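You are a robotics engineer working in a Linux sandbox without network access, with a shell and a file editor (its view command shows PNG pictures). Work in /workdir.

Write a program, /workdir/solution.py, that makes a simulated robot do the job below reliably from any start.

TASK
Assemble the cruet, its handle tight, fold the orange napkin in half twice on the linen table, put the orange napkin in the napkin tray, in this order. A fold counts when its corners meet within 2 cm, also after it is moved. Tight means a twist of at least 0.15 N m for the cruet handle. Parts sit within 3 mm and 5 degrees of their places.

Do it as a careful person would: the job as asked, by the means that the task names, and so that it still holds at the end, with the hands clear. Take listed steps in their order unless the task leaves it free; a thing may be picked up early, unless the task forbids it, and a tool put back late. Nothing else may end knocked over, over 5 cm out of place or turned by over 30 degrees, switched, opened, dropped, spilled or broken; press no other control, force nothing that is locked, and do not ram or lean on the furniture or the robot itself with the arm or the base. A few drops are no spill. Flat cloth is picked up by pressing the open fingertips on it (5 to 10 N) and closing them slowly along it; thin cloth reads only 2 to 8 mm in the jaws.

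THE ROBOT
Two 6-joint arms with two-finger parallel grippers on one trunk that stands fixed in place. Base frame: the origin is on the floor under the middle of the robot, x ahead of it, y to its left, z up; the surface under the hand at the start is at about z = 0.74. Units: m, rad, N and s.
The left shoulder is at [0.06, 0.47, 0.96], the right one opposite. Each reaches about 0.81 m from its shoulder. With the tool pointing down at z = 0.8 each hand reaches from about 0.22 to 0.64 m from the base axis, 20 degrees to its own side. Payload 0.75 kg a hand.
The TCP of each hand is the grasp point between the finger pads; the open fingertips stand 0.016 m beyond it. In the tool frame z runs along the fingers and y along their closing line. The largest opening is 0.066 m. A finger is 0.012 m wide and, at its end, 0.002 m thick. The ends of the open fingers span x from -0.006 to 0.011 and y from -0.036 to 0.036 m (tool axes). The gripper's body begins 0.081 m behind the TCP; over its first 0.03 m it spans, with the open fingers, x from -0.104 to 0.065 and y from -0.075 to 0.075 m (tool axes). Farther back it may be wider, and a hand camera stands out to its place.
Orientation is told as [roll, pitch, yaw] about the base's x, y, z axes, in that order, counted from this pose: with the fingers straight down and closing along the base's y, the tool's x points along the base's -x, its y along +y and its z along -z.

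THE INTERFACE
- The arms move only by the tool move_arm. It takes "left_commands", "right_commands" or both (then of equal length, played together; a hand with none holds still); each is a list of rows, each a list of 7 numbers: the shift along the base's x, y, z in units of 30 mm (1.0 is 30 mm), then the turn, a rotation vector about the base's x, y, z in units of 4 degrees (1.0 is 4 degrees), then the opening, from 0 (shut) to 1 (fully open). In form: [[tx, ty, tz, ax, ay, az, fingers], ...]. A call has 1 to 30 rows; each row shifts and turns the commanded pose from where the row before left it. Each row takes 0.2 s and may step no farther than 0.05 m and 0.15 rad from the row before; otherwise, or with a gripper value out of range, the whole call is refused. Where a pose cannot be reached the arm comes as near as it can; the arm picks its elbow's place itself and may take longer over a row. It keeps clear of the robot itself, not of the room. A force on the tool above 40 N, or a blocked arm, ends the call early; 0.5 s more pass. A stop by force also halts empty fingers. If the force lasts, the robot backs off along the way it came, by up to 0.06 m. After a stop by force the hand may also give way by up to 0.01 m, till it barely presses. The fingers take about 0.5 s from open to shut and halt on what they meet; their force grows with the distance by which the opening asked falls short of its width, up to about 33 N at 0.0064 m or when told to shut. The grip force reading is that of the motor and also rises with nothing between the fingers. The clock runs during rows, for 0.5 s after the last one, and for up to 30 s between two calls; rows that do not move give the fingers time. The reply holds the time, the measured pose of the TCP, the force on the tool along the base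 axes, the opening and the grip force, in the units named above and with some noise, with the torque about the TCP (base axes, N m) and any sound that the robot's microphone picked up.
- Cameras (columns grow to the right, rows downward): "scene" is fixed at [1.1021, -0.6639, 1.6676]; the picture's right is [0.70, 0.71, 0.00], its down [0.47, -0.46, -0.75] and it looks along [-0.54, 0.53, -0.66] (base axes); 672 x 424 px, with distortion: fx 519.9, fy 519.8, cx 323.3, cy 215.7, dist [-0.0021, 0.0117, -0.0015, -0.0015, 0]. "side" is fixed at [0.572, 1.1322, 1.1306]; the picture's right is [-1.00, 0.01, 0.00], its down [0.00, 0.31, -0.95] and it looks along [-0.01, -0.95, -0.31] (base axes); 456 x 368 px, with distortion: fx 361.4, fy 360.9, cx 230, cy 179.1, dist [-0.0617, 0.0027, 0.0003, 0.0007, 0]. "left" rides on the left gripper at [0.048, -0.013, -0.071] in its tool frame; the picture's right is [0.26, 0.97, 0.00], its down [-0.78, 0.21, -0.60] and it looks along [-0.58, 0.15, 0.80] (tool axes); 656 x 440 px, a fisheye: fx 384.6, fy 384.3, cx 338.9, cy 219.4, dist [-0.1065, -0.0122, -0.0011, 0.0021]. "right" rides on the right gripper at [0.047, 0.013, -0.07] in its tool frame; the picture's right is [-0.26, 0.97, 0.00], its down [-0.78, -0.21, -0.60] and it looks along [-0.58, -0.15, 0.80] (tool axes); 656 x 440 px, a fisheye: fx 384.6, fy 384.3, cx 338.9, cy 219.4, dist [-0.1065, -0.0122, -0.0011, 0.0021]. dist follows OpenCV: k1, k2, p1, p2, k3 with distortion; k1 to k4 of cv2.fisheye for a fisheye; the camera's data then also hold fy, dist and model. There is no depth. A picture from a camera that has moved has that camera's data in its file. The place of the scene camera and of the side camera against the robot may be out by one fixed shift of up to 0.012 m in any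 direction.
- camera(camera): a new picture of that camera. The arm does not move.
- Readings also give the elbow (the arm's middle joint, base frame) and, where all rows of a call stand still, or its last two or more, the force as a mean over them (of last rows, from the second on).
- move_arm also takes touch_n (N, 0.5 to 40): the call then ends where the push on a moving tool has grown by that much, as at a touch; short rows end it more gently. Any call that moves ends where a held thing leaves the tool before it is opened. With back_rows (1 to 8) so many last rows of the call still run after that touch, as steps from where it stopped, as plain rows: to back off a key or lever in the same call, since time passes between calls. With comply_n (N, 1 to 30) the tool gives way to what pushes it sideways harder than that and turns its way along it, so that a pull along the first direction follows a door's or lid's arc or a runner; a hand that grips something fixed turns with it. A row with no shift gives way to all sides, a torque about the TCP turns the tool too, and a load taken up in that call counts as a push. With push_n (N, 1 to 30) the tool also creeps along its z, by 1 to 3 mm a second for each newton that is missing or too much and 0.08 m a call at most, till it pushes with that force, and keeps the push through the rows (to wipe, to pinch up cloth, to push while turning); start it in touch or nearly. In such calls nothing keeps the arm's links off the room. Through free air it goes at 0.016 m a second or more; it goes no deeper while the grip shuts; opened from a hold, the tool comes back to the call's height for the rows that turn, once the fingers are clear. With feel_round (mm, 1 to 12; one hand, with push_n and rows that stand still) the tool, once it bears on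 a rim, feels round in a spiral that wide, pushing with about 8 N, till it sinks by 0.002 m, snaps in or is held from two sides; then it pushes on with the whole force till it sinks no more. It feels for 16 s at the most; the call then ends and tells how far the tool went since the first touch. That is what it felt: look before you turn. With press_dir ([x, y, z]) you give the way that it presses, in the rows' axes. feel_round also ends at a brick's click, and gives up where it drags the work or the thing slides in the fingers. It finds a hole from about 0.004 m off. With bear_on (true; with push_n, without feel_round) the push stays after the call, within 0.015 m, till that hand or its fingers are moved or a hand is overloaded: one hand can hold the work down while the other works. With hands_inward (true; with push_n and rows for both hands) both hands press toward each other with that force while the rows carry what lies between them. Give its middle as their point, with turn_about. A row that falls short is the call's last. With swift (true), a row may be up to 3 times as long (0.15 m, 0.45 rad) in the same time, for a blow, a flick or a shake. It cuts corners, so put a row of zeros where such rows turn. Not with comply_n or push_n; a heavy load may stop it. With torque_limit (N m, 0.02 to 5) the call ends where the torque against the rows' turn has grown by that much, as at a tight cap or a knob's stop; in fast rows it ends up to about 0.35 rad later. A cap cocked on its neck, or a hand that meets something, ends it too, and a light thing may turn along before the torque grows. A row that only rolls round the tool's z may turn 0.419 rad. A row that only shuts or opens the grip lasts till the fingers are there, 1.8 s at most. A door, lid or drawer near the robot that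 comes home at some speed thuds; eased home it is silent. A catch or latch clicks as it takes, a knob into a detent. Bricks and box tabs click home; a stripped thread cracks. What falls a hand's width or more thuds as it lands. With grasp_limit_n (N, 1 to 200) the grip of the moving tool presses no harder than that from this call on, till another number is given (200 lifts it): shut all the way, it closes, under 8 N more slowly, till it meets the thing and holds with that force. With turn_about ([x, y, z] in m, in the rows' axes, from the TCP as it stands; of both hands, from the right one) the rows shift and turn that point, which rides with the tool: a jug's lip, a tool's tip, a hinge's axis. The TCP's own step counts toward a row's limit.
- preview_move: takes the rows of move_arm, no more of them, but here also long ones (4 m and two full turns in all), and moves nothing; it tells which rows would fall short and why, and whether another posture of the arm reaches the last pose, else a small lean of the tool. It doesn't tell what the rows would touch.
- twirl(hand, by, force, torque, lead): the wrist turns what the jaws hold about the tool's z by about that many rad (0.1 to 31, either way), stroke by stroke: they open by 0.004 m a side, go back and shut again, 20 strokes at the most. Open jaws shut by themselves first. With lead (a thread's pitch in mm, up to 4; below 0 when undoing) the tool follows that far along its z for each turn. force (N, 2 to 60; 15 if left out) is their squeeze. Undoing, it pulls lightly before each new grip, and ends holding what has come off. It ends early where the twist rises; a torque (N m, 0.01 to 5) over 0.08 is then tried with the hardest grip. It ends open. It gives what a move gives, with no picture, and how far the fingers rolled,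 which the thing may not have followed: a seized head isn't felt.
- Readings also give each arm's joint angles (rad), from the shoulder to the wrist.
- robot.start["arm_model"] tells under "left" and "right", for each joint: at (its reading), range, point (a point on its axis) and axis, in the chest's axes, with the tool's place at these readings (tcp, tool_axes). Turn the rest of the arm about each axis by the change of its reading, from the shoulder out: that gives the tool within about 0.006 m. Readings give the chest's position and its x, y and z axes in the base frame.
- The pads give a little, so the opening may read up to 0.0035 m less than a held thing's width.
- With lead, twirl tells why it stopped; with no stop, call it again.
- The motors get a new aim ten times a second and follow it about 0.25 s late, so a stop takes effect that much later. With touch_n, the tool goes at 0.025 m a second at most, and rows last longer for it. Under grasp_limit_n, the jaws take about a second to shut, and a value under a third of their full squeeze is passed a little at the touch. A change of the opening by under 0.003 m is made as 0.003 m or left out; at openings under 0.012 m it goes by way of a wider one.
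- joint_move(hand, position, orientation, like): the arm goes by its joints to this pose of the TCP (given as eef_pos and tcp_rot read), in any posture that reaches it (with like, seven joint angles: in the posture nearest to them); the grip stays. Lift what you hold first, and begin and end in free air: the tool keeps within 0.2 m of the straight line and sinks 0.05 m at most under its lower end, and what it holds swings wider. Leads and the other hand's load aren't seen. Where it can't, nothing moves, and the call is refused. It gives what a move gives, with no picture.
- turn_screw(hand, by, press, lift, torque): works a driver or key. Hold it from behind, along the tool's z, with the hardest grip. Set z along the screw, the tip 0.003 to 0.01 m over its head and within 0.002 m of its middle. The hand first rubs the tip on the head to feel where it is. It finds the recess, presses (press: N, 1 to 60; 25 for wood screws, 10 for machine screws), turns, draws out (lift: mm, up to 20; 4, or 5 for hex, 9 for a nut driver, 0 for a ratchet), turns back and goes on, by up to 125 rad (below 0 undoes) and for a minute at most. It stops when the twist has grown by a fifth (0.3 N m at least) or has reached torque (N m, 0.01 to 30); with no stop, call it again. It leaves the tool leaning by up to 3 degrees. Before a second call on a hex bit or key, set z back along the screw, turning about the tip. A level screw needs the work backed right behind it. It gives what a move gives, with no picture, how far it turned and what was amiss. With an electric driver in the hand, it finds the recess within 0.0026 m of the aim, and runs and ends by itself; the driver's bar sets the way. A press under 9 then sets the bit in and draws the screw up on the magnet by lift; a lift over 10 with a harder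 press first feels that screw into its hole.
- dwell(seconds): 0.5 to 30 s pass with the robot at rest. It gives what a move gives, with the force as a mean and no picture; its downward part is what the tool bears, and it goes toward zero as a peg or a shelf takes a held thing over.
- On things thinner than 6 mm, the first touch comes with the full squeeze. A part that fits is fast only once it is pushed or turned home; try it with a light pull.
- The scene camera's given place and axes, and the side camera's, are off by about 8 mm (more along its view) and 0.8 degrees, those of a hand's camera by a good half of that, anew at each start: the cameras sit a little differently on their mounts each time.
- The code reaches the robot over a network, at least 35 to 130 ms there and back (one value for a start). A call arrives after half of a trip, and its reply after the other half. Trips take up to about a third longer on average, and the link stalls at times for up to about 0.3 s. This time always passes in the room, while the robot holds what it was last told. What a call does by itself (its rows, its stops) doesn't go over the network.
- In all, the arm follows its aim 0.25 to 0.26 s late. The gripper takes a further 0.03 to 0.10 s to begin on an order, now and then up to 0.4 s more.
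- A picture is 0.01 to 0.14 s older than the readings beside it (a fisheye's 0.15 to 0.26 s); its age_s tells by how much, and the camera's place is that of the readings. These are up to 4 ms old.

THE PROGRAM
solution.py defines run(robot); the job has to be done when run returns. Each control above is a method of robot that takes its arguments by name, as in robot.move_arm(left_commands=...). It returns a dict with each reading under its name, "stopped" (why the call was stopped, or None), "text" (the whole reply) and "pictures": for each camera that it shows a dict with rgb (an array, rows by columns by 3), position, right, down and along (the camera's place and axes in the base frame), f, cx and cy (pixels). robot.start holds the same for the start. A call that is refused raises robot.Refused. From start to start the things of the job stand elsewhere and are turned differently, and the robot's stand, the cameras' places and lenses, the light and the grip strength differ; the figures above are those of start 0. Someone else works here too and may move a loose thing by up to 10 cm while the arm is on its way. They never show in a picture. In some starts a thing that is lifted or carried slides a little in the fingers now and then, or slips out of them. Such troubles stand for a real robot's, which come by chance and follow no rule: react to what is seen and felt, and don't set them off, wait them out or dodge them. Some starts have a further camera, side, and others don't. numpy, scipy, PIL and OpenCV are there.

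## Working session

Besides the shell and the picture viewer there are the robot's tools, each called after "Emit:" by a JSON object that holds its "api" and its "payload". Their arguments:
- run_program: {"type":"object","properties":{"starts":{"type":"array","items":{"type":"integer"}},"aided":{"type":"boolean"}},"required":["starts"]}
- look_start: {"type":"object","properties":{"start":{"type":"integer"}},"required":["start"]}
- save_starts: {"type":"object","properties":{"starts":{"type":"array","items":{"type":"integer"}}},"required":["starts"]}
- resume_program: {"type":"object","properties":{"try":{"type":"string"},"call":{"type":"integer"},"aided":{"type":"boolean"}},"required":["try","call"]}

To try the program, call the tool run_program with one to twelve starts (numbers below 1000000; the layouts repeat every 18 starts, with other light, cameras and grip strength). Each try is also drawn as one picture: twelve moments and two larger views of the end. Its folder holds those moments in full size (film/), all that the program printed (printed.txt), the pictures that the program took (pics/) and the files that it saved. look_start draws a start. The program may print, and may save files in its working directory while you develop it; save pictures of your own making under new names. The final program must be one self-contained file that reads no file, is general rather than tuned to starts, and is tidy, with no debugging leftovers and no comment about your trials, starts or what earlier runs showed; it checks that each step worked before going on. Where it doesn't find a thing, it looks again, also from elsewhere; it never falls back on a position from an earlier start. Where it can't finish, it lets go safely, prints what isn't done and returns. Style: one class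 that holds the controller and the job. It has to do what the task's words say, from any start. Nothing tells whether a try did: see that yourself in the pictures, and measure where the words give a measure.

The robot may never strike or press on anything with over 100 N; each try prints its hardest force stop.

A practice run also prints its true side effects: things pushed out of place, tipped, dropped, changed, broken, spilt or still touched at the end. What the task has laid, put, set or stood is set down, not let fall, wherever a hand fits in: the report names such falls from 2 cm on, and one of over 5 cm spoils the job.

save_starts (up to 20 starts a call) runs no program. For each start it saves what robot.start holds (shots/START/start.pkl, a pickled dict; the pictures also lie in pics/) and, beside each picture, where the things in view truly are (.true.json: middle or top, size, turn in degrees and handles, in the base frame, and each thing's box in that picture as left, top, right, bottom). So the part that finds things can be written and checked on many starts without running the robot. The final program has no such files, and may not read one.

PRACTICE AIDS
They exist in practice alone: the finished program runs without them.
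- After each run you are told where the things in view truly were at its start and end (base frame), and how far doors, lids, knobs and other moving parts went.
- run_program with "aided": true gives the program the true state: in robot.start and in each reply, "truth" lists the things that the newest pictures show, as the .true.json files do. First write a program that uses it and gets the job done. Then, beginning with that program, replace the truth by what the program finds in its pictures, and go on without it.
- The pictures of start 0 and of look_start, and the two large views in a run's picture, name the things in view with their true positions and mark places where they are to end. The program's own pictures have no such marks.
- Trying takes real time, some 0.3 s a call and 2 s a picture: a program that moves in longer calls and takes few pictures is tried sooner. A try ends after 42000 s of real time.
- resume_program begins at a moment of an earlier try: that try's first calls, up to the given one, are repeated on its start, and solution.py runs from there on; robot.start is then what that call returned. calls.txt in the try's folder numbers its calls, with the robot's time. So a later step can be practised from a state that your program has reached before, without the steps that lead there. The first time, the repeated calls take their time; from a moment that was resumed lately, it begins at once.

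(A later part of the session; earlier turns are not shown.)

View /workdir/tmp/m.png

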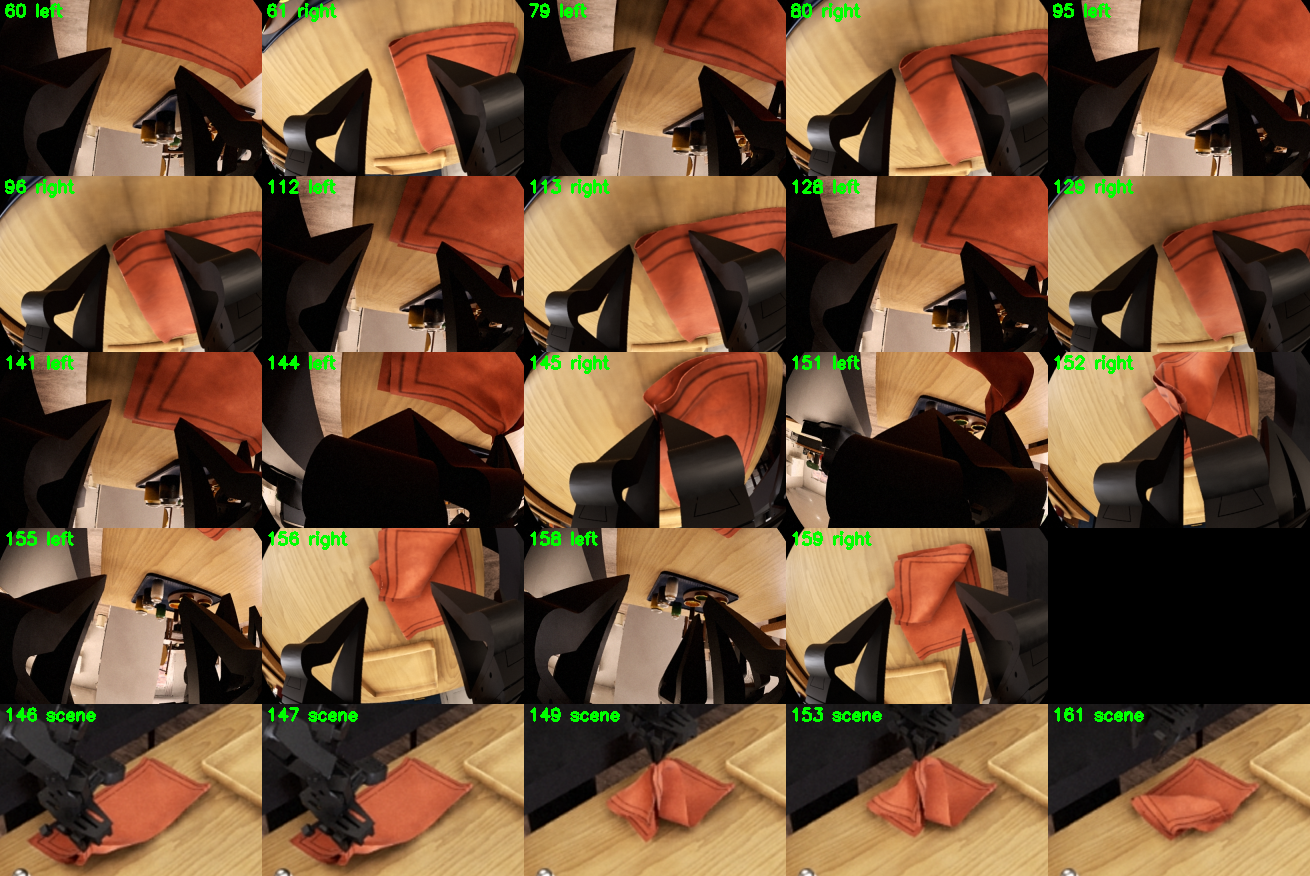

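```bash
cd /workdir; cat dev/nap.py; cat dev/exp.py; cat dev/tr.py
```

```text
"""truth-based napkin experiments; heights relative to the table"""
from tr import *
SH={h:np.array([.06,.47*SIDE[h],0]) for h in HANDS}
X,Y=np.eye(3)[:2]
class Nap(Trace):
    def reach(j,h,p,yaw,least=0.):
        for l in np.arange(least,.85,.02):
            R=pointing_down(yaw,l)
            if not overreach(j.arms[h].true,(p+UP*TABLE_Z-R@[.0033,0,TIP],R),.975).any(): break
        return R
    def setup(j):
        T=j.nap(); j.off=(np.array([j.marks[i] for i in range(4)])-T).mean(0)*[1,1,0]
    def C(j,l=''): return (j.nap(l)+j.off)*[1,1,0]
    def press(j,G,w=.042,n=7,tol=.0025,tries=5):
        """G: hand -> Record(corner,along,inward,R,inset,side)"""
        H=list(G); T=np.array([.0033,0,TIP]); drift={h:np.zeros(3) for h in H}; z={h:.009 for h in H}
        spot=lambda g:g.corner+g.along*g.inset+g.inward*(g.side-w/2)
        def see(h,z):
            g=G[h]; c=cloth_corner(j.look(h),at_height(g.corner,TABLE_Z+z),[g.along,g.inward],.035)
            if c is None: print('  no corner',h)
            else: g.corner=at_height(c,0)
        for h in H: j.arms[h].opening=w
        j.path([{h:(spot(G[h])-G[h].R[:,2]*.05,G[h].R) for h in H}],.035)
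        for h in H: see(h,.002)
        for k in range(tries):
            j.path([{h:(at_height(spot(G[h])-drift[h],z[h]+.004),G[h].R) for h in H}],.012)
            for h in H: j.settle(h,(at_height(spot(G[h])-drift[h],TABLE_Z+z[h])-G[h].R@T,G[h].R),T)
            t0={h:j.tip(h) for h in H}; j.stay(H,5,push_n=n,press_dir=[0,0,-1])
            for h in list(H):
                g=G[h]; t=j.tip(h); see(h,t[2]); e=at_height(t-spot(g),0); drift[h]=t-t0[h]; print('  press',h,'err %.1f %.1f z %.1f'%(e@g.along*1e3,e@g.inward*1e3,t[2]*1e3),'drift',mm(drift[h]))
                if norm([e@g.along,.8*e@g.inward])<tol: H.remove(h)
            if not H or k==tries-1: break
            j.path([{h:(j.tip(h)+UP*.02,G[h].R) for h in H}],.015)
    def pinch(j,G,w=.042,n=7,still=1):
        j.press(G,w,n); H=list(G)
        j.reading=j.robot.move_arm(push_n=n,press_dir=[0,0,-1],**{h+'_commands':[[0]*6+[w/OPENING]]*2+[[*(G[h].inward*w/2/5/.03*still),0,0,0,x/OPENING] for x in np.linspace(w,0,6)[1:]]+[[0]*7]*2 for h in H})
        for h in H: j.arms[h].opening=0; j.arms[h].aim=j.read_pose(h)
        print('  shut',*['%.1f %.1f'%tuple(1e3*np.array([G[h].along,G[h].inward])@(j.tip(h)-G[h].corner))+f' w{j.width(h)}' for h in H])
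    def fold1(j,inset=.008,side=.037,x0=.2,yc=-.02,zr=.02):
        C=j.C(); u=unit(C[3]+C[2]-C[0]-C[1]); v=np.cross(UP,u); R=pointing_down(heading(u))
        G={h:Record(corner=C[i],along=u,inward=-v*SIDE[h],R=R,inset=inset,side=side) for i,h in enumerate(HANDS)}
        j.path([{h:(G[h].corner+UP*.15,R) for h in HANDS}],.04); j.pinch(G); half=norm(C[0]-C[1])/2-side+.002
        def at(c,yaw,z): return {h:(at_height(c+SIDE[h]*half*bearing(yaw+np.pi/2),z),pointing_down(yaw)) for h in HANDS}
        j.path([at(C[:2].mean(0),heading(u),z) for z in(.04,.15)],.015)
        j.path([at([x0,yc,0],0,.35)],.02); j.C('hang')
        j.path([at([x0+x,yc,0],0,z) for x,z in((0,.315),(.05,.27),(.17,.175))],.015); C=j.C('laid')
        u=np.cross(unit(C[3]-C[2]),UP); e=C[2:].mean(0)+u*inset
        j.path([at(e+u*b,heading(u),z) for b,z in((.1,.14),(.05,.1),(.005,zr))],.015); j.C('down')
        j.set_opening(HANDS,.05); j.pics(*HANDS); j.path([at(e,heading(u),.1)],.02); return j.C('fold')
    def flatten(j):
        C=j.C(); v=unit(C[3]-C[2]); u=np.cross(v,UP); R={h:pointing_down(heading(-v*SIDE[h])) for h in HANDS}
        for h in HANDS: j.arms[h].opening=.04
        def at(z): return {h:(C[3-i]+u*.03-v*SIDE[h]*.02+UP*z,R[h]) for i,h in enumerate(HANDS)}
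        j.path([at(.08)],.03); j.path([at(.006)],.012); j.stay(HANDS,4,push_n=3); j.path([at(.08)],.02); return j.C('flat')
    def grip2(j,inset=.008,side=.037,lean=(.35,.2)):
        C=j.C(); u=unit(C[3]-C[2]); v=np.cross(UP,u); j.Y=dict(left=heading(-u),right=heading(u)); j.u,j.v=u,v
        G={h:Record(corner=c,along=u,inward=-v*SIDE[h],R=j.reach(h,c-v*SIDE[h]*.02+UP*.05,j.Y[h],l),inset=inset,side=side) for h,c,l in zip(HANDS,(C[2],C[2]-v*.172),lean)}
        j.path([{h:(G[h].corner+UP*.1+v*SIDE[h]*.02,G[h].R) for h in HANDS}],.04); j.pinch(G); j.G=G
        j.path([{h:(j.tip(h)+UP*.04+u*.01,G[h].R) for h in HANDS}],.012); j.pics(*HANDS); j.C('lift')
    def flip2(j,zr=.03,short=.008):
        C=j.C(); u,v=j.u,j.v; c=(j.tip('left')+j.tip('right'))/2; half=(j.tip('left')-j.tip('right'))@v/2
        def at(c,z):
            Q={h:at_height(c+SIDE[h]*half*v,z) for h in HANDS}; return {h:(Q[h],j.reach(h,Q[h],j.Y[h],l)) for h,l in zip(HANDS,(.7,0))}
        e=c+u*((C[3]-c)@u-short)
        j.path([at(e-u*k,z) for k,z in((.25,.11),(.17,.16))],.015); j.C('top')
        j.path([at(e-u*k,z) for k,z in((.11,.14),(.055,.1),(.01,.05),(0,zr))],.015); print('  w',j.width('left'),j.width('right')); j.pics(*HANDS); j.C('down')
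        j.set_opening(HANDS,.05); j.pics(*HANDS)
        j.path([at(e-u*.04,.12)],.02); j.pics(*HANDS); j.away(); return j.C('fold2')
    def away(j): j.path([{h:(np.array([.25,.3*SIDE[h],.25]),FINGERS_DOWN) for h in HANDS}],.04)
"""dev helpers for experiments"""
import sys; sys.path[:0]=['/workdir/dev','/workdir']
from rec import Rec
import pickle,glob
from job import *
np.set_printoptions(precision=3,suppress=True,linewidth=200)
def leaning(hand,p,closing,lean):
    """closing: yaw of closing line (0 = along y); lean about the closing line, + = fingers point along +x of that yaw"""
    return turn(UP*closing)@turn([0,-lean,0])@FINGERS_DOWN
class Exp(Job):
    def __init__(s,robot,state=None):
        sys.stdout=open('out.txt','w',buffering=1)
        if state and robot.start['t']>0:
            s.robot=Rec(robot); d=pickle.load(open(glob.glob('/workdir/runs/'+state+'.pkl')[0],'rb')); s.robot.n=d.pop('n'); vars(s).update(d)
        else: super().__init__(Rec(robot))
    def save(s,tag):
        pickle.dump(dict({k:v for k,v in vars(s).items() if k not in('robot','sightings') and not callable(v)},n=s.robot.n,sightings=[]),open(f'{tag}.pkl','wb')); print('SAVED',tag,'call',s.robot.n)
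    def calibrate_arms(s):
        r=super().calibrate_arms(); print('calib',r,*[np.degrees(a.read.rest-a.true.rest).round(1) for a in s.arms.values()],[(v.camera[0],len(n)) for v,n,_ in s.sightings]); return r
    def sh(s,l,hands=HANDS):
        r=s.reading
        print(f'[{s.robot.n}]',l,'t',r['t'],r['stopped'] or '',*[f"{h[0].upper()} {s.pose(h)[0]} F{r[h+'_wrist_force']} w{r[h+'_grip_width']} g{r[h+'_grasp_force']}" for h in hands],
              *[x for x in r['text'].split('\n') if not x.startswith(('left_','right_','chest','t:','left joints allow','right joints allow','stopped'))])
    def pics(s,*cams):
        for c in cams: s.robot.camera(camera=c)
    def nap(s,l=''):
        s.robot.camera(camera='scene'); t=s.robot.true('orange napkin')
        print('   napkin',l,(np.array(t['own_corners'])*1000-[0,0,740]).round().astype(int).tolist(),{k:v for k,v in t.items() if k not in('name','box','corners','own_corners','centre')})
        return np.array(t['own_corners'])
    def pinch0(j,goals,w=.04,n=7):
        H=list(goals)
        def at(z): return {h:(at_height(p,TABLE_Z+z)-R[:,2]*TIP,R) for h,(p,R) in goals.items()}
        for h in H: j.arms[h].opening=w
        j.move(at(.12),at(.04)); j.move(at(.006),step=.008)
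        j.stay(H,8,push_n=n); j.sh('push',H); j.pics(*H)
        rows=[[0]*6+[x/OPENING] for x in np.linspace(w,0,8)]+[[0]*7]*2
        j.reading=j.robot.move_arm(push_n=n,**{h+'_commands':rows for h in H})
        for h in H: j.arms[h].opening=0; j.arms[h].aim=j.read_pose(h)
        j.sh('shut',H); j.pics(*H)
    def tips(j,goals,step=.015):
        j.move({h:(np.array(p)+UP*TABLE_Z-R@[.0033,0,TIP],R) for h,(p,R) in goals.items()},step=step)
    def pinch1(j,goals,w=.044,n=7,shift=None,k=5):
        H=list(goals)
        for h in H: j.arms[h].opening=w
        j.tips({h:(at_height(p,.06),R) for h,(p,R) in goals.items()},.035); j.tips({h:(at_height(p,.005),R) for h,(p,R) in goals.items()},.01)
        j.stay(H,6,push_n=n); j.sh('push',H); j.pics(*H)
        rows={h+'_commands':[[*((shift or {}).get(h,np.zeros(3))/k/.03),0,0,0,x/OPENING] for x in np.linspace(w,0,k+1)[1:]]+[[0]*7]*2 for h in H}
        j.reading=j.robot.move_arm(push_n=n,**rows)
        for h in H: j.arms[h].opening=0; j.arms[h].aim=j.read_pose(h)
        j.sh('shut',H); j.pics(*H)
    def path(j,pts,step=.015,**k):
        return j.move(*[{h:(np.array(p)+UP*TABLE_Z-R@[.0033,0,TIP],R) for h,(p,R) in g.items()} for g in pts],step=step,**k)
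    def tip(j,h):
        p,R=j.pose(h); return p+R@[.0033,0,TIP]-UP*TABLE_Z
    def spin(j,c,r=.1,a0=0,a1=np.pi/2,c1=None):
        c1=c if c1 is None else c1
        def at(a,z):
            g={}
            for h in HANDS:
                p=c+(c1-c)*(a-a0)/(a1-a0)+SIDE[h]*r*bearing(a+np.pi/2); d=p-[.06,.47*SIDE[h],0]
                g[h]=(p+UP*z,pointing_down(heading(d),np.arcsin(max(.15,(norm(d)-.56)/.216))))
            return g
        for h in HANDS: j.arms[h].opening=.012
        j.path([at(a0,.06)],.03); j.path([at(a0,.006)],.01); j.stay(HANDS,6,push_n=4); j.sh('push'); z={h:j.tip(h)[2] for h in HANDS}
        for k in range(2):
            A=a0+(a1-a0)*(k+np.arange(1,7)/6)/2
            j.path([{h:(p+UP*z[h],R) for h,(p,R) in at(a,0).items()} for a in A],.008,push_n=4); j.sh('spin'); j.nap()
        j.path([at(a1,.08)],.02); j.pics('left','right'); j.nap()
"""Exp with a trace of the job's steps (out.txt) and of true movements of things"""
from exp import *
import job,traceback,time
FULL=dict(column='cruet column',handle='cruet handle',mustard='mustard pot',oregano='oregano pot',pepper='pepper pot',salt='salt pot',stand='cruet stand')
def mm(v): return '('+' '.join(f'{x*1000:.1f}' for x in v)+')'
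def short(x):
    if isinstance(x,(bool,np.bool_,str,int)) or x is None: return str(x)[:70]
    if isinstance(x,(float,np.floating)): return f'{x:.3f}'
    if isinstance(x,np.ndarray) and x.shape==(3,): return mm(x)
    if isinstance(x,Record) and hasattr(x,'support'): return f'fit{mm(x.place)} s{x.support:.2f} n{x.count} c{getattr(x,"colour",0):.2f}'
    return ''
class Trace(Exp):
    last={}; depth=0
    def rel(s,n):
        a,b=s.robot.true(FULL[n]),s.robot.true(FULL['stand'])
        if not(a and b): return ''
        f=lambda t:at_height(t['centre'],t['foot_top_z'][0])
        return f"true{mm(f(a)-f(b)-turn(UP*np.radians(b['yaw']+90))@PARTS[n].seat)} tilt{a['tilt']}"
    def watch(s):
        for t in s.robot.truth or []:
            if 'centre' in t:
                c=np.array(t['centre']); o=s.last.get(t['name'])
                if o is None or norm(c-o[0])>.012 or abs(t.get('tilt',0)-o[1])>4:
                    if o is not None and (t['name'] not in s.busy or abs(t.get('tilt',0)-o[1])>4): print(f'  !! [{s.robot.n}]',t['name'],mm(o[0]),'->',mm(c),t.get('yaw'),'tilt',t.get('tilt'))
                    s.last[t['name']]=c,t.get('tilt',0)
    busy=()
    def play(s,*a,**k):
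        r=super().play(*a,**k)
        extra=[x for x in s.reading['text'].split('\n') if not x.startswith(('left_','right_','chest','t:','left joints allow','right joints allow','stopped'))]
        if r or extra: print(f'  ** [{s.robot.n}]',(r or '')[:110],*extra)
        s.watch(); return r
    def look(s,c):
        v=super().look(c); s.watch(); return v
    def search_part(s,*a):
        s.lastfit=super().search_part(*a); return s.lastfit
def traced(name,extra=None,save=False):
    def f(s,*a,**k):
        n0=s.robot.n
        if save: s.save(f'{name}{n0}')
        if name=='insert': s.busy=(FULL[a[0]],)
        r=getattr(super(Trace,s),name)(*a,**k)
        if name=='sits': s.busy=()
        print(f'[{n0}-{s.robot.n}]',name,*filter(None,map(short,a)),'->',short(r),extra(s,*a) if extra else ''); return r
    setattr(Trace,name,f)
traced('pick',lambda s,n:f'w{s.width("right")} {short(s.lastfit)}'); traced('insert',lambda s,n:mm(s.held_pose()[0]-s.seat(n))); traced('put_back'); traced('wiggle'); traced('take_stock')
traced('sight_held',lambda s,v,n:f'held{mm(s.held[0])} pitch{np.degrees(s.held[1][0,2]):.1f} seen{mm(s.held_pose()[0]-s.seat(n))} {s.rel(n)}')
traced('sits',lambda s,n:f'seen{mm(s.places[n]-s.seat(n))} {s.rel(n)}')
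traced('twist'); traced('tighten',lambda s:(s.look('right') and 0,s.rel('handle'),[(t['centre'],t['yaw']) for t in map(s.robot.true,('cruet handle','cruet stand')) if t]),save=True)
traced('fit_part',save=True)
```

```bash
cd /workdir
cat src/10_head.py src/30_control.py
```

```text
"""Assemble the cruet, fold the orange napkin twice and lay it in the napkin tray."""
from types import SimpleNamespace as Record

import cv2
import numpy as np
from scipy.optimize import least_squares
from scipy.spatial.transform import Rotation

HANDS = ("left", "right")
UP = np.array([0.0, 0.0, 1.0])
UPRIGHT = np.eye(3)
FINGERS_DOWN = np.diag([-1.0, 1.0, -1.0])
JOINTS = [0, 1, 3, 4, 5, 6]           # the readings that belong to real joints
OPENING = 0.066
TIP = 0.016                           # fingertips beyond the TCP
TABLE_Z = 0.74
TRAY_Z = TABLE_Z + 0.004              # floor of the cruet tray
CLOTH_Z = TABLE_Z + 0.001
SIDE = {"left": 1, "right": -1}

# A joint rests off its aim by its sag and its friction; both grow with gravity's lever (m).
SAG = np.array([0.0, 0.026, 0.018, 0.063, 0.040, 0.0])
FRICTION = np.array([0.0045, 0.001, 0.0, 0.0033, 0.0024, 0.0057])
FRICTION_BY_LEVER = np.array([0.0, 0.0154, 0.028, 0.058, 0.018, 0.0])

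# How far an arm may be from its model (joints, shift, base tilt, turn of its camera), and the scene camera.
ARM_DOUBT = np.r_[np.radians([1.2, 0.5, 0.5, 3, 3, 3]), [0.004] * 3, np.radians([0.3, 0.3, 0.4, 0.4, 0.4])]
SCENE_DOUBT = np.r_[[0.01] * 3, [0.012] * 3]

# How far a thing's place (3) and turn (3) may be from where it is expected.
ROUGH = [0.02, 0.02, 0.01, 0.06, 0.06, 0.2]
STANDING = [0.01, 0.01, 0.0015, 0.002, 0.002, 0.1]
GRIPPED = [0.005, 0.001, 0.005, 0.004, 0.04, 0.001]

# Merits of a match between a shape and a picture.
LIKELY, SURE = 0.45, 0.6
NO_MATCH = Record(merit=0.0)

# Straight edges of a finger's silhouette and two convex blocks that cover it:
# tool frame, y counted outward from the pad.
FINGER_EDGES = np.array([[(15.48, 17.39, -20), (8.2, 1.69, 16)],
                         [(7.5, 0.07, 15.86), (-1, 0.07, 15.86)],
                         [(-1.62, 0.07, 15.86), (-15.74, 3.94, -25)]]) / 1000
FINGER_BLOCKS = np.array([
    [(8.5, 0, 16), (-2, 0, 16), (8.5, 2, 16), (-2, 2, 16),
     (20, 5, -42), (20, 28, -42), (-22, 5, -42), (-22, 28, -42)],
    [(-22, 5, -42), (-22, 30, -42), (28, 6, -45), (28, 32, -45),
     (28, 7, -64), (28, 32, -64), (-32, 8, -70), (-32, 45, -70)]]) / 1000


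def turned_shape(solids, circles, rims=()):
    """A thing made of upright tubes (x, y, inner r, outer r, z0, z1) with circular edges (x, y, r, z)."""
    return Record(solids=np.array(solids) / 1000, circles=np.array([*rims, *circles]) / 1000, rims=len(rims))


def pot_shape(r):
    return turned_shape([(0, 0, 0, r, 0, 46), (0, 0, 0, 0.8 * r, 52, 58)],
                        [(0, 0, 0.8 * r, 58), (0, 0, 0.8 * r, 52), (0, 0, r, 46), (0, 0, r, 1.3)])


# grip_z: height of the fingertips on the part; seat: its place on the stand (m).
PARTS = {
    "column": Record(shape=turned_shape([(0, 0, 0, 10.3, 0, 55)], [(0, 0, 10.3, 55), (0, 0, 3.1, 55), (0, 0, 10.3, 0)]),
                     radius=0.0103, height=0.055, grip_z=0.02, seat=np.array([0, 0, 0.012]), colour="brown"),
    "handle": Record(shape=turned_shape([(0, 0, 0, 12.5, 20, 35.7), (0, 0, 0, 11, 0, 10.5), (0, 0, 0, 9, 36, 39)],
                                        [(0, 0, 12.5, 35.7), (0, 0, 12.5, 20), (0, 0, 11, 10.5), (0, 0, 11, 0)]),
                     radius=0.0125, height=0.041, grip_z=0.007, seat=np.array([0, 0, 0.067]), colour="gold"),
    "mustard": Record(shape=pot_shape(23.9), radius=0.024, height=0.062, grip_z=0.02,
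                      seat=np.array([-0.0333, -0.0333, 0.012]), colour="gold"),
    "oregano": Record(shape=pot_shape(18.4), radius=0.0185, height=0.062, grip_z=0.02,
                      seat=np.array([-0.0333, 0.0333, 0.012]), colour="green"),
    "pepper": Record(shape=pot_shape(20.9), radius=0.021, height=0.062, grip_z=0.02,
                     seat=np.array([0.0333, 0.0333, 0.012]), colour="black"),
    "salt": Record(shape=pot_shape(16), radius=0.016, height=0.062, grip_z=0.02,
                   seat=np.array([0.0333, -0.0333, 0.012]), colour="white"),
}
POTS = ("mustard", "oregano", "pepper", "salt")
RINGS = [(*PARTS[name].seat[:2] * 1000, PARTS[name].radius * 1000 + 4) for name in POTS]
RING_Z = 0.024
ROD_Z = 0.078
THREAD_Z = 0.070
CLEAR_Z = TRAY_Z + ROD_Z + 0.013      # above all of the cruet but its fitted handle
STAND_RADIUS = 0.0764
STROKE = 4.4                          # of the wrist when it screws the handle on
TIGHT = 0.25                          # twist to reach, with a margin for the noise of its reading
STAND = turned_shape(
    [(0, 0, 0, 76.4, 9, 12), (0, 0, 0, 2.8, 12, 76)] + [(x, y, r - 3.5, r, 12, 24) for x, y, r in RINGS],
    [(0, 0, 76.4, 12.3)] + [(x, y, r - inset, z) for x, y, r in RINGS for inset, z in ((3.5, 24), (0, 12.3), (3.5, 12))],
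    [(x, y, r, 24) for x, y, r in RINGS])
BRASS = np.array([0.3, 0.7, -0.8])    # colour weights under which a ring's rim stands out


class Unfinished(Exception):
    """A step that could not be done."""


class Job:
    """The controller of both arms and the steps of the job."""

    def __init__(self, robot):
        self.robot = robot
        self.reading = robot.start
        self.arms = {hand: self.arm_record(hand) for hand in HANDS}
        self.stand = None             # pose of the cruet stand
        self.places = {}              # foot of each part where it was last seen
        self.handled = set()          # the parts that have been in the hand
        self.seated = set()           # the parts that are on the stand
        self.sightings = []           # views with the pixels of landmarks in them
        self.marks = {}               # where each landmark lies
        self.scene_error = np.zeros(6)
        self.held = None              # pose of the part in the right hand, in the tool frame

    # ---- Arms ----

    def arm_record(self, hand):
        start = self.robot.start
        model, chest = start["arm_model"][hand], np.array(start["chest position"])
        chain = Record(rest=np.array(model["at"])[JOINTS], points=np.array(model["point"])[JOINTS] + chest,
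                       axes=unit(np.array(model["axis"])[JOINTS]), tcp=np.array(model["tcp"]) + chest,
                       tool=turn(turn_vector(np.array(model["tool_axes"]).T)))
        arm = Record(read=chain, true=chain, skew=np.zeros(3), senses=np.zeros(6), aim=self.read_pose(hand),
                     opening=OPENING)
        picture = start["pictures"][hand]
        tcp, tool = arm.aim
        arm.mount = (tool.T @ (picture["position"] - tcp), tool.T @ self.camera_axes(picture))
        return arm

    def read_pose(self, hand):
        return (np.array(self.reading[hand + "_eef_pos"]),
                Rotation.from_euler("xyz", self.reading[hand + "_tcp_rot"]).as_matrix() @ FINGERS_DOWN)

    def angles(self, hand):
        return inverse(self.arms[hand].read, self.read_pose(hand), np.array(self.reading[hand + "_joint angles"])[JOINTS])

    def pose(self, hand):
        """Where the tool truly is."""
        return forward(self.arms[hand].true, self.angles(hand))[:2]

    def width(self, hand):
        return self.reading[hand + "_grip_width"]

    def upward_force(self, hand):
        return self.reading.get(hand + "_mean force", self.reading[hand + "_wrist_force"])[2]

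    def send(self, aims, **options):
        """Play commanded poses, one a row, in as many calls as it takes; returns why it stopped early, if it did."""
        for first in range(0, max(map(len, aims.values())), 30):
            stopped = self.play({hand: poses[first:first + 30] for hand, poses in aims.items()}, **options)
            if stopped:
                return stopped
        return None

    def play(self, aims, **options):
        """One call of move_arm, keeping track of the pose that each hand is left aiming at."""
        passed = {hand: [self.arms[hand].aim] for hand in aims}
        for hand, poses in aims.items():
            arm, rows = self.arms[hand], []
            for place, tool in poses:
                shift, spin = place - arm.aim[0], turn_vector(tool @ arm.aim[1].T)
                shift, spin = shift / max(1, norm(shift) / 0.049), spin / max(1, norm(spin) / 0.148)
                rows.append([*map(float, shift / 0.03), *map(float, spin / np.radians(4)), float(arm.opening / OPENING)])
                arm.aim = arm.aim[0] + shift, turn(spin) @ arm.aim[1]
                passed[hand].append(arm.aim)
            options[hand + "_commands"] = rows
        self.reading = self.robot.move_arm(**options)
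        stopped = self.reading["stopped"]
        for hand in aims:
            arm, (place, tool) = self.arms[hand], self.read_pose(hand)
            if stopped and "row's line" in stopped:
                row = int(stopped.split("row ")[1].split()[0])
                start, end = passed[hand][row - 1:row + 1]
                way = unit(end[0] - start[0]) * (norm(end[0] - start[0]) > 1e-6)
                arm.aim = end[0] + way * ((place - end[0]) @ way), end[1]
            elif stopped or "push_n" in options:
                arm.aim = place, tool
        return stopped

    def follow(self, paths, rest=1, **options):
        """Lead the hands through true poses, one a row, with their joints' sag and friction made up for."""
        aims = {}
        for hand, path in paths.items():
            arm, angles, aims[hand] = self.arms[hand], self.angles(hand), []
            for pose in path:
                wanted = inverse(arm.true, pose, angles)
                arm.senses = np.clip(arm.senses + (wanted - angles) / 0.001, -1, 1)
                angles = wanted
                aims[hand].append(forward(arm.read, angles + joint_lead(arm.read, angles, arm.senses))[:2])
            aims[hand] += aims[hand][-1:] * rest
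        return self.send(aims, **options)

    def move(self, *goals, step=0.025, **options):
        """Move in straight lines through goals, each a dict of a true pose for every hand that takes part."""
        paths = {hand: [self.pose(hand)] for hand in goals[0]}
        for goal in goals:
            count = max(max(norm(goal[hand][0] - path[-1][0]) / step,
                            norm(turn_vector(goal[hand][1] @ path[-1][1].T)) / 0.11) for hand, path in paths.items())
            for hand, path in paths.items():
                path += between(path[-1], goal[hand], int(count) + 1)
        return self.follow({hand: path[1:] for hand, path in paths.items()}, **options)

    def settle(self, hand, pose, point):
        """Come down on a pose in the same way again and again, aiming off by the last miss of a point of the tool."""
        arm, (place, axes) = self.arms[hand], pose
        angles = inverse(arm.true, pose, self.angles(hand))
        arm.senses = np.where(inverse(arm.true, (place - 0.01 * UP, axes), angles) < angles, -1.0, 1.0)
        for attempt in range(8):
            angles = inverse(arm.true, (place, axes), angles)
            back = angles + joint_lead(arm.read, angles, -arm.senses) - 0.006 * arm.senses
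            ahead = angles + joint_lead(arm.read, angles, arm.senses)
            self.send({hand: [forward(arm.read, back + (ahead - back) * t)[:2] for t in (0, 0, 0.6, 0.85, 1, 1)]})
            tcp, tool = self.pose(hand)
            miss = pose[0] - tcp + (pose[1] - tool) @ point
            if norm(miss * [1, 1, 0.3]) < 0.0006 + 0.00005 * attempt:
                break
            place = place + miss / min(attempt + 1.3, 3)

    def lower(self, hand, depth, step=0.002, **options):
        """Shift the aim truly straight down, so that the joints keep their lead."""
        arm = self.arms[hand]
        aim = inverse(arm.read, arm.aim, self.angles(hand))
        tcp, tool = forward(arm.true, aim)[:2]
        path = between((tcp, tool), (tcp - depth * UP, tool), min(int(abs(depth) / step) + 1, 29))
        return self.send({hand: [forward(arm.read, inverse(arm.true, pose, aim))[:2] for pose in path + path[-1:]]},
                         **options)

    def roll(self, hand, angle, step, **options):
        """Turn the wrist alone, clockwise as the tool sees it."""
        place, tool = self.arms[hand].aim
        turns = np.linspace(0, angle, int(abs(angle) / step) + 2)[1:]
        return self.send({hand: [(place, tool @ turn(UP * a)) for a in turns]}, **options)

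    def relax(self, hand):
        """Take the lead for friction out of the aim, so that the arm stays put when shaken."""
        arm, angles = self.arms[hand], self.angles(hand)
        arm.senses = np.zeros(6)
        self.send({hand: [forward(arm.read, angles + joint_lead(arm.read, angles, arm.senses))[:2]]})

    def stay(self, hands, rows, **options):
        return self.send({hand: [self.arms[hand].aim] * rows for hand in hands}, **options)

    def set_opening(self, hands, opening, rows=3, **options):
        for hand in hands:
            self.arms[hand].opening = min(opening, OPENING)
        return self.stay(hands, rows, **options)

    def reset_aim(self, hand):
        """In free air, give the arm an absolute aim, so that the commanded pose is known exactly."""
        place, tool = self.read_pose(hand)
        place = place + 0.01 * UP
        try:
            self.reading = self.robot.joint_move(hand=hand, position=place.tolist(),
                                                 orientation=list(self.reading[hand + "_tcp_rot"]),
                                                 like=list(self.reading[hand + "_joint angles"]))
        except self.robot.Refused:
            return
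        self.arms[hand].aim = place, tool

    # ---- Cameras ----

    @staticmethod
    def camera_axes(picture):
        return turn(turn_vector(np.array([picture["right"], picture["down"], picture["along"]]).T))

    def look(self, camera):
        """A new picture with its camera's true pose and a mask of the pixels that show the room."""
        picture = self.robot.camera(camera=camera)["pictures"][camera]
        rgb = np.asarray(picture["rgb"], np.float32)
        view = Record(camera=camera, rgb=rgb, image=cv2.GaussianBlur(255 * (rgb / 255) ** 0.75, (0, 0), 0.7),
                      focal=np.array([picture["f"], picture.get("fy", picture["f"])]),
                      centre=np.array([picture["cx"], picture["cy"]]), dist=np.array(picture.get("dist", [0.0] * 5)),
                      fisheye=picture.get("model") == "fisheye",
                      given=(np.array(picture["position"]), self.camera_axes(picture)))
        free = np.zeros(rgb.shape[:2], np.float32)
        free[1:-1, 1:-1] = 1
        if camera in HANDS:
            view.angles = self.angles(camera)
            view.place, view.axes = self.arms[camera].mount
            for side in (-1, 1):
                for block in (FINGER_BLOCKS + [0, self.width(camera) / 2, 0]) * [1, side, 1]:
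                    cloud = np.linspace(block[:, None], block[None], 6).reshape(-1, 3)
                    cv2.fillConvexPoly(free, cv2.convexHull(project(view, cloud).astype(np.int32)), 0)
        view.free = cv2.erode(free, np.ones((7, 7)))
        return self.located(view)

    def located(self, view):
        """The view with its camera's pose as the calibration now has it."""
        if view.camera in HANDS:
            arm = self.arms[view.camera]
            tcp, tool = forward(arm.true, view.angles)[:2]
            skewed = tool @ turn(arm.skew)
            view.place, view.axes = tcp + TIP * tool[:, 2] + skewed @ (arm.mount[0] - TIP * UP), skewed @ arm.mount[1]
        else:
            view.place, view.axes = view.given[0] + self.scene_error[:3], turn(self.scene_error[3:]) @ view.given[1]
        return view

    def calibrate_camera(self, hand):
        """Find the hand camera's place on the tool from the dark fingers' edges; returns the share that fits."""
        arm, view = self.arms[hand], self.look(hand)
        view.place, view.axes = arm.mount
        points, tangents = [], []
        for side in (-1, 1):
            for start, end in (FINGER_EDGES + [0, self.width(hand) / 2, 0]) * [1, side, 1]:
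                points.append(np.linspace(start, end, 22)[1:-1])
                tangents.append(np.tile((end - start) * side, (20, 1)))
        points, tangents = np.vstack(points), np.vstack(tangents)
        normals = edge_normals(view, points, tangents)[1]
        ticks = np.arange(-0.016, 0.0161, 0.001)
        shifts = np.stack(np.meshgrid(ticks, ticks[4:-4], ticks), -1).reshape(-1, 1, 3)
        pixels = project(view, points[::3] - shifts)
        light = np.log(cv2.GaussianBlur(view.rgb.max(2), (0, 0), 1.5) + 20)
        contrast = sample(light, pixels + 4 * normals[::3]) - sample(light, pixels - 4 * normals[::3])
        shift = shifts[np.clip(contrast, -0.8, 0.8).sum(1).argmax(), 0]
        for reach in (6, 3, 2):
            pixels, normals = edge_normals(view, points - shift, tangents)
            offsets, strength = find_edges(view.image, pixels, normals, reach, np.full((len(pixels), 3), -0.5))
            targets, good = pixels + normals * offsets[:, None], strength > 10
            fit = least_squares(lambda s: ((project(view, points - s) - targets) * normals).sum(1) * good, shift,
                                loss="soft_l1", f_scale=0.4, x_scale=0.001)
            shift = fit.x
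        share = np.mean(good & (np.abs(fit.fun) < 1.2))
        if share > 0.6:
            arm.mount = arm.mount[0] + shift, arm.mount[1]
        return share

    def note_marks(self, view, marks):
        """Keep the pixels at which a view shows landmarks."""
        if marks:
            self.marks.update(marks)
            self.sightings.append((view, list(marks), project(view, list(marks.values()))))

    def calibrate_arms(self):
        """Fit the arms' and cameras' errors to all landmarks seen; returns the share of sightings that agree."""
        doubt, names = np.r_[ARM_DOUBT, ARM_DOUBT, SCENE_DOUBT], list(self.marks)

        def misses(values):
            *arm_errors, self.scene_error = np.split(values[:len(doubt)] * doubt, [len(ARM_DOUBT), -6])
            for arm, errors in zip(self.arms.values(), arm_errors):
                arm.true, arm.skew = with_errors(arm.read, errors), errors[-3:]
            for name, place in zip(names, values[len(doubt):].reshape(-1, 2) / 100):
                self.marks[name] = at_height(place, self.marks[name][2])
            return np.concatenate([(project(self.located(view), [self.marks[name] for name in seen]) - pixels).ravel()
                                   for view, seen, pixels in self.sightings])

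        def costs(values, scale):
            miss = misses(values)
            return np.r_[2 * np.sign(miss) * scale * np.sqrt(np.log1p((miss / scale) ** 2)), values[:len(doubt)]]

        values = np.r_[np.zeros(len(doubt)), np.ravel([self.marks[name][:2] for name in names]) * 100]
        for scale in (20.0, 1.5):
            values = least_squares(costs, values, args=(scale,), max_nfev=25).x
        return np.mean(np.abs(misses(values)) < 2)
```

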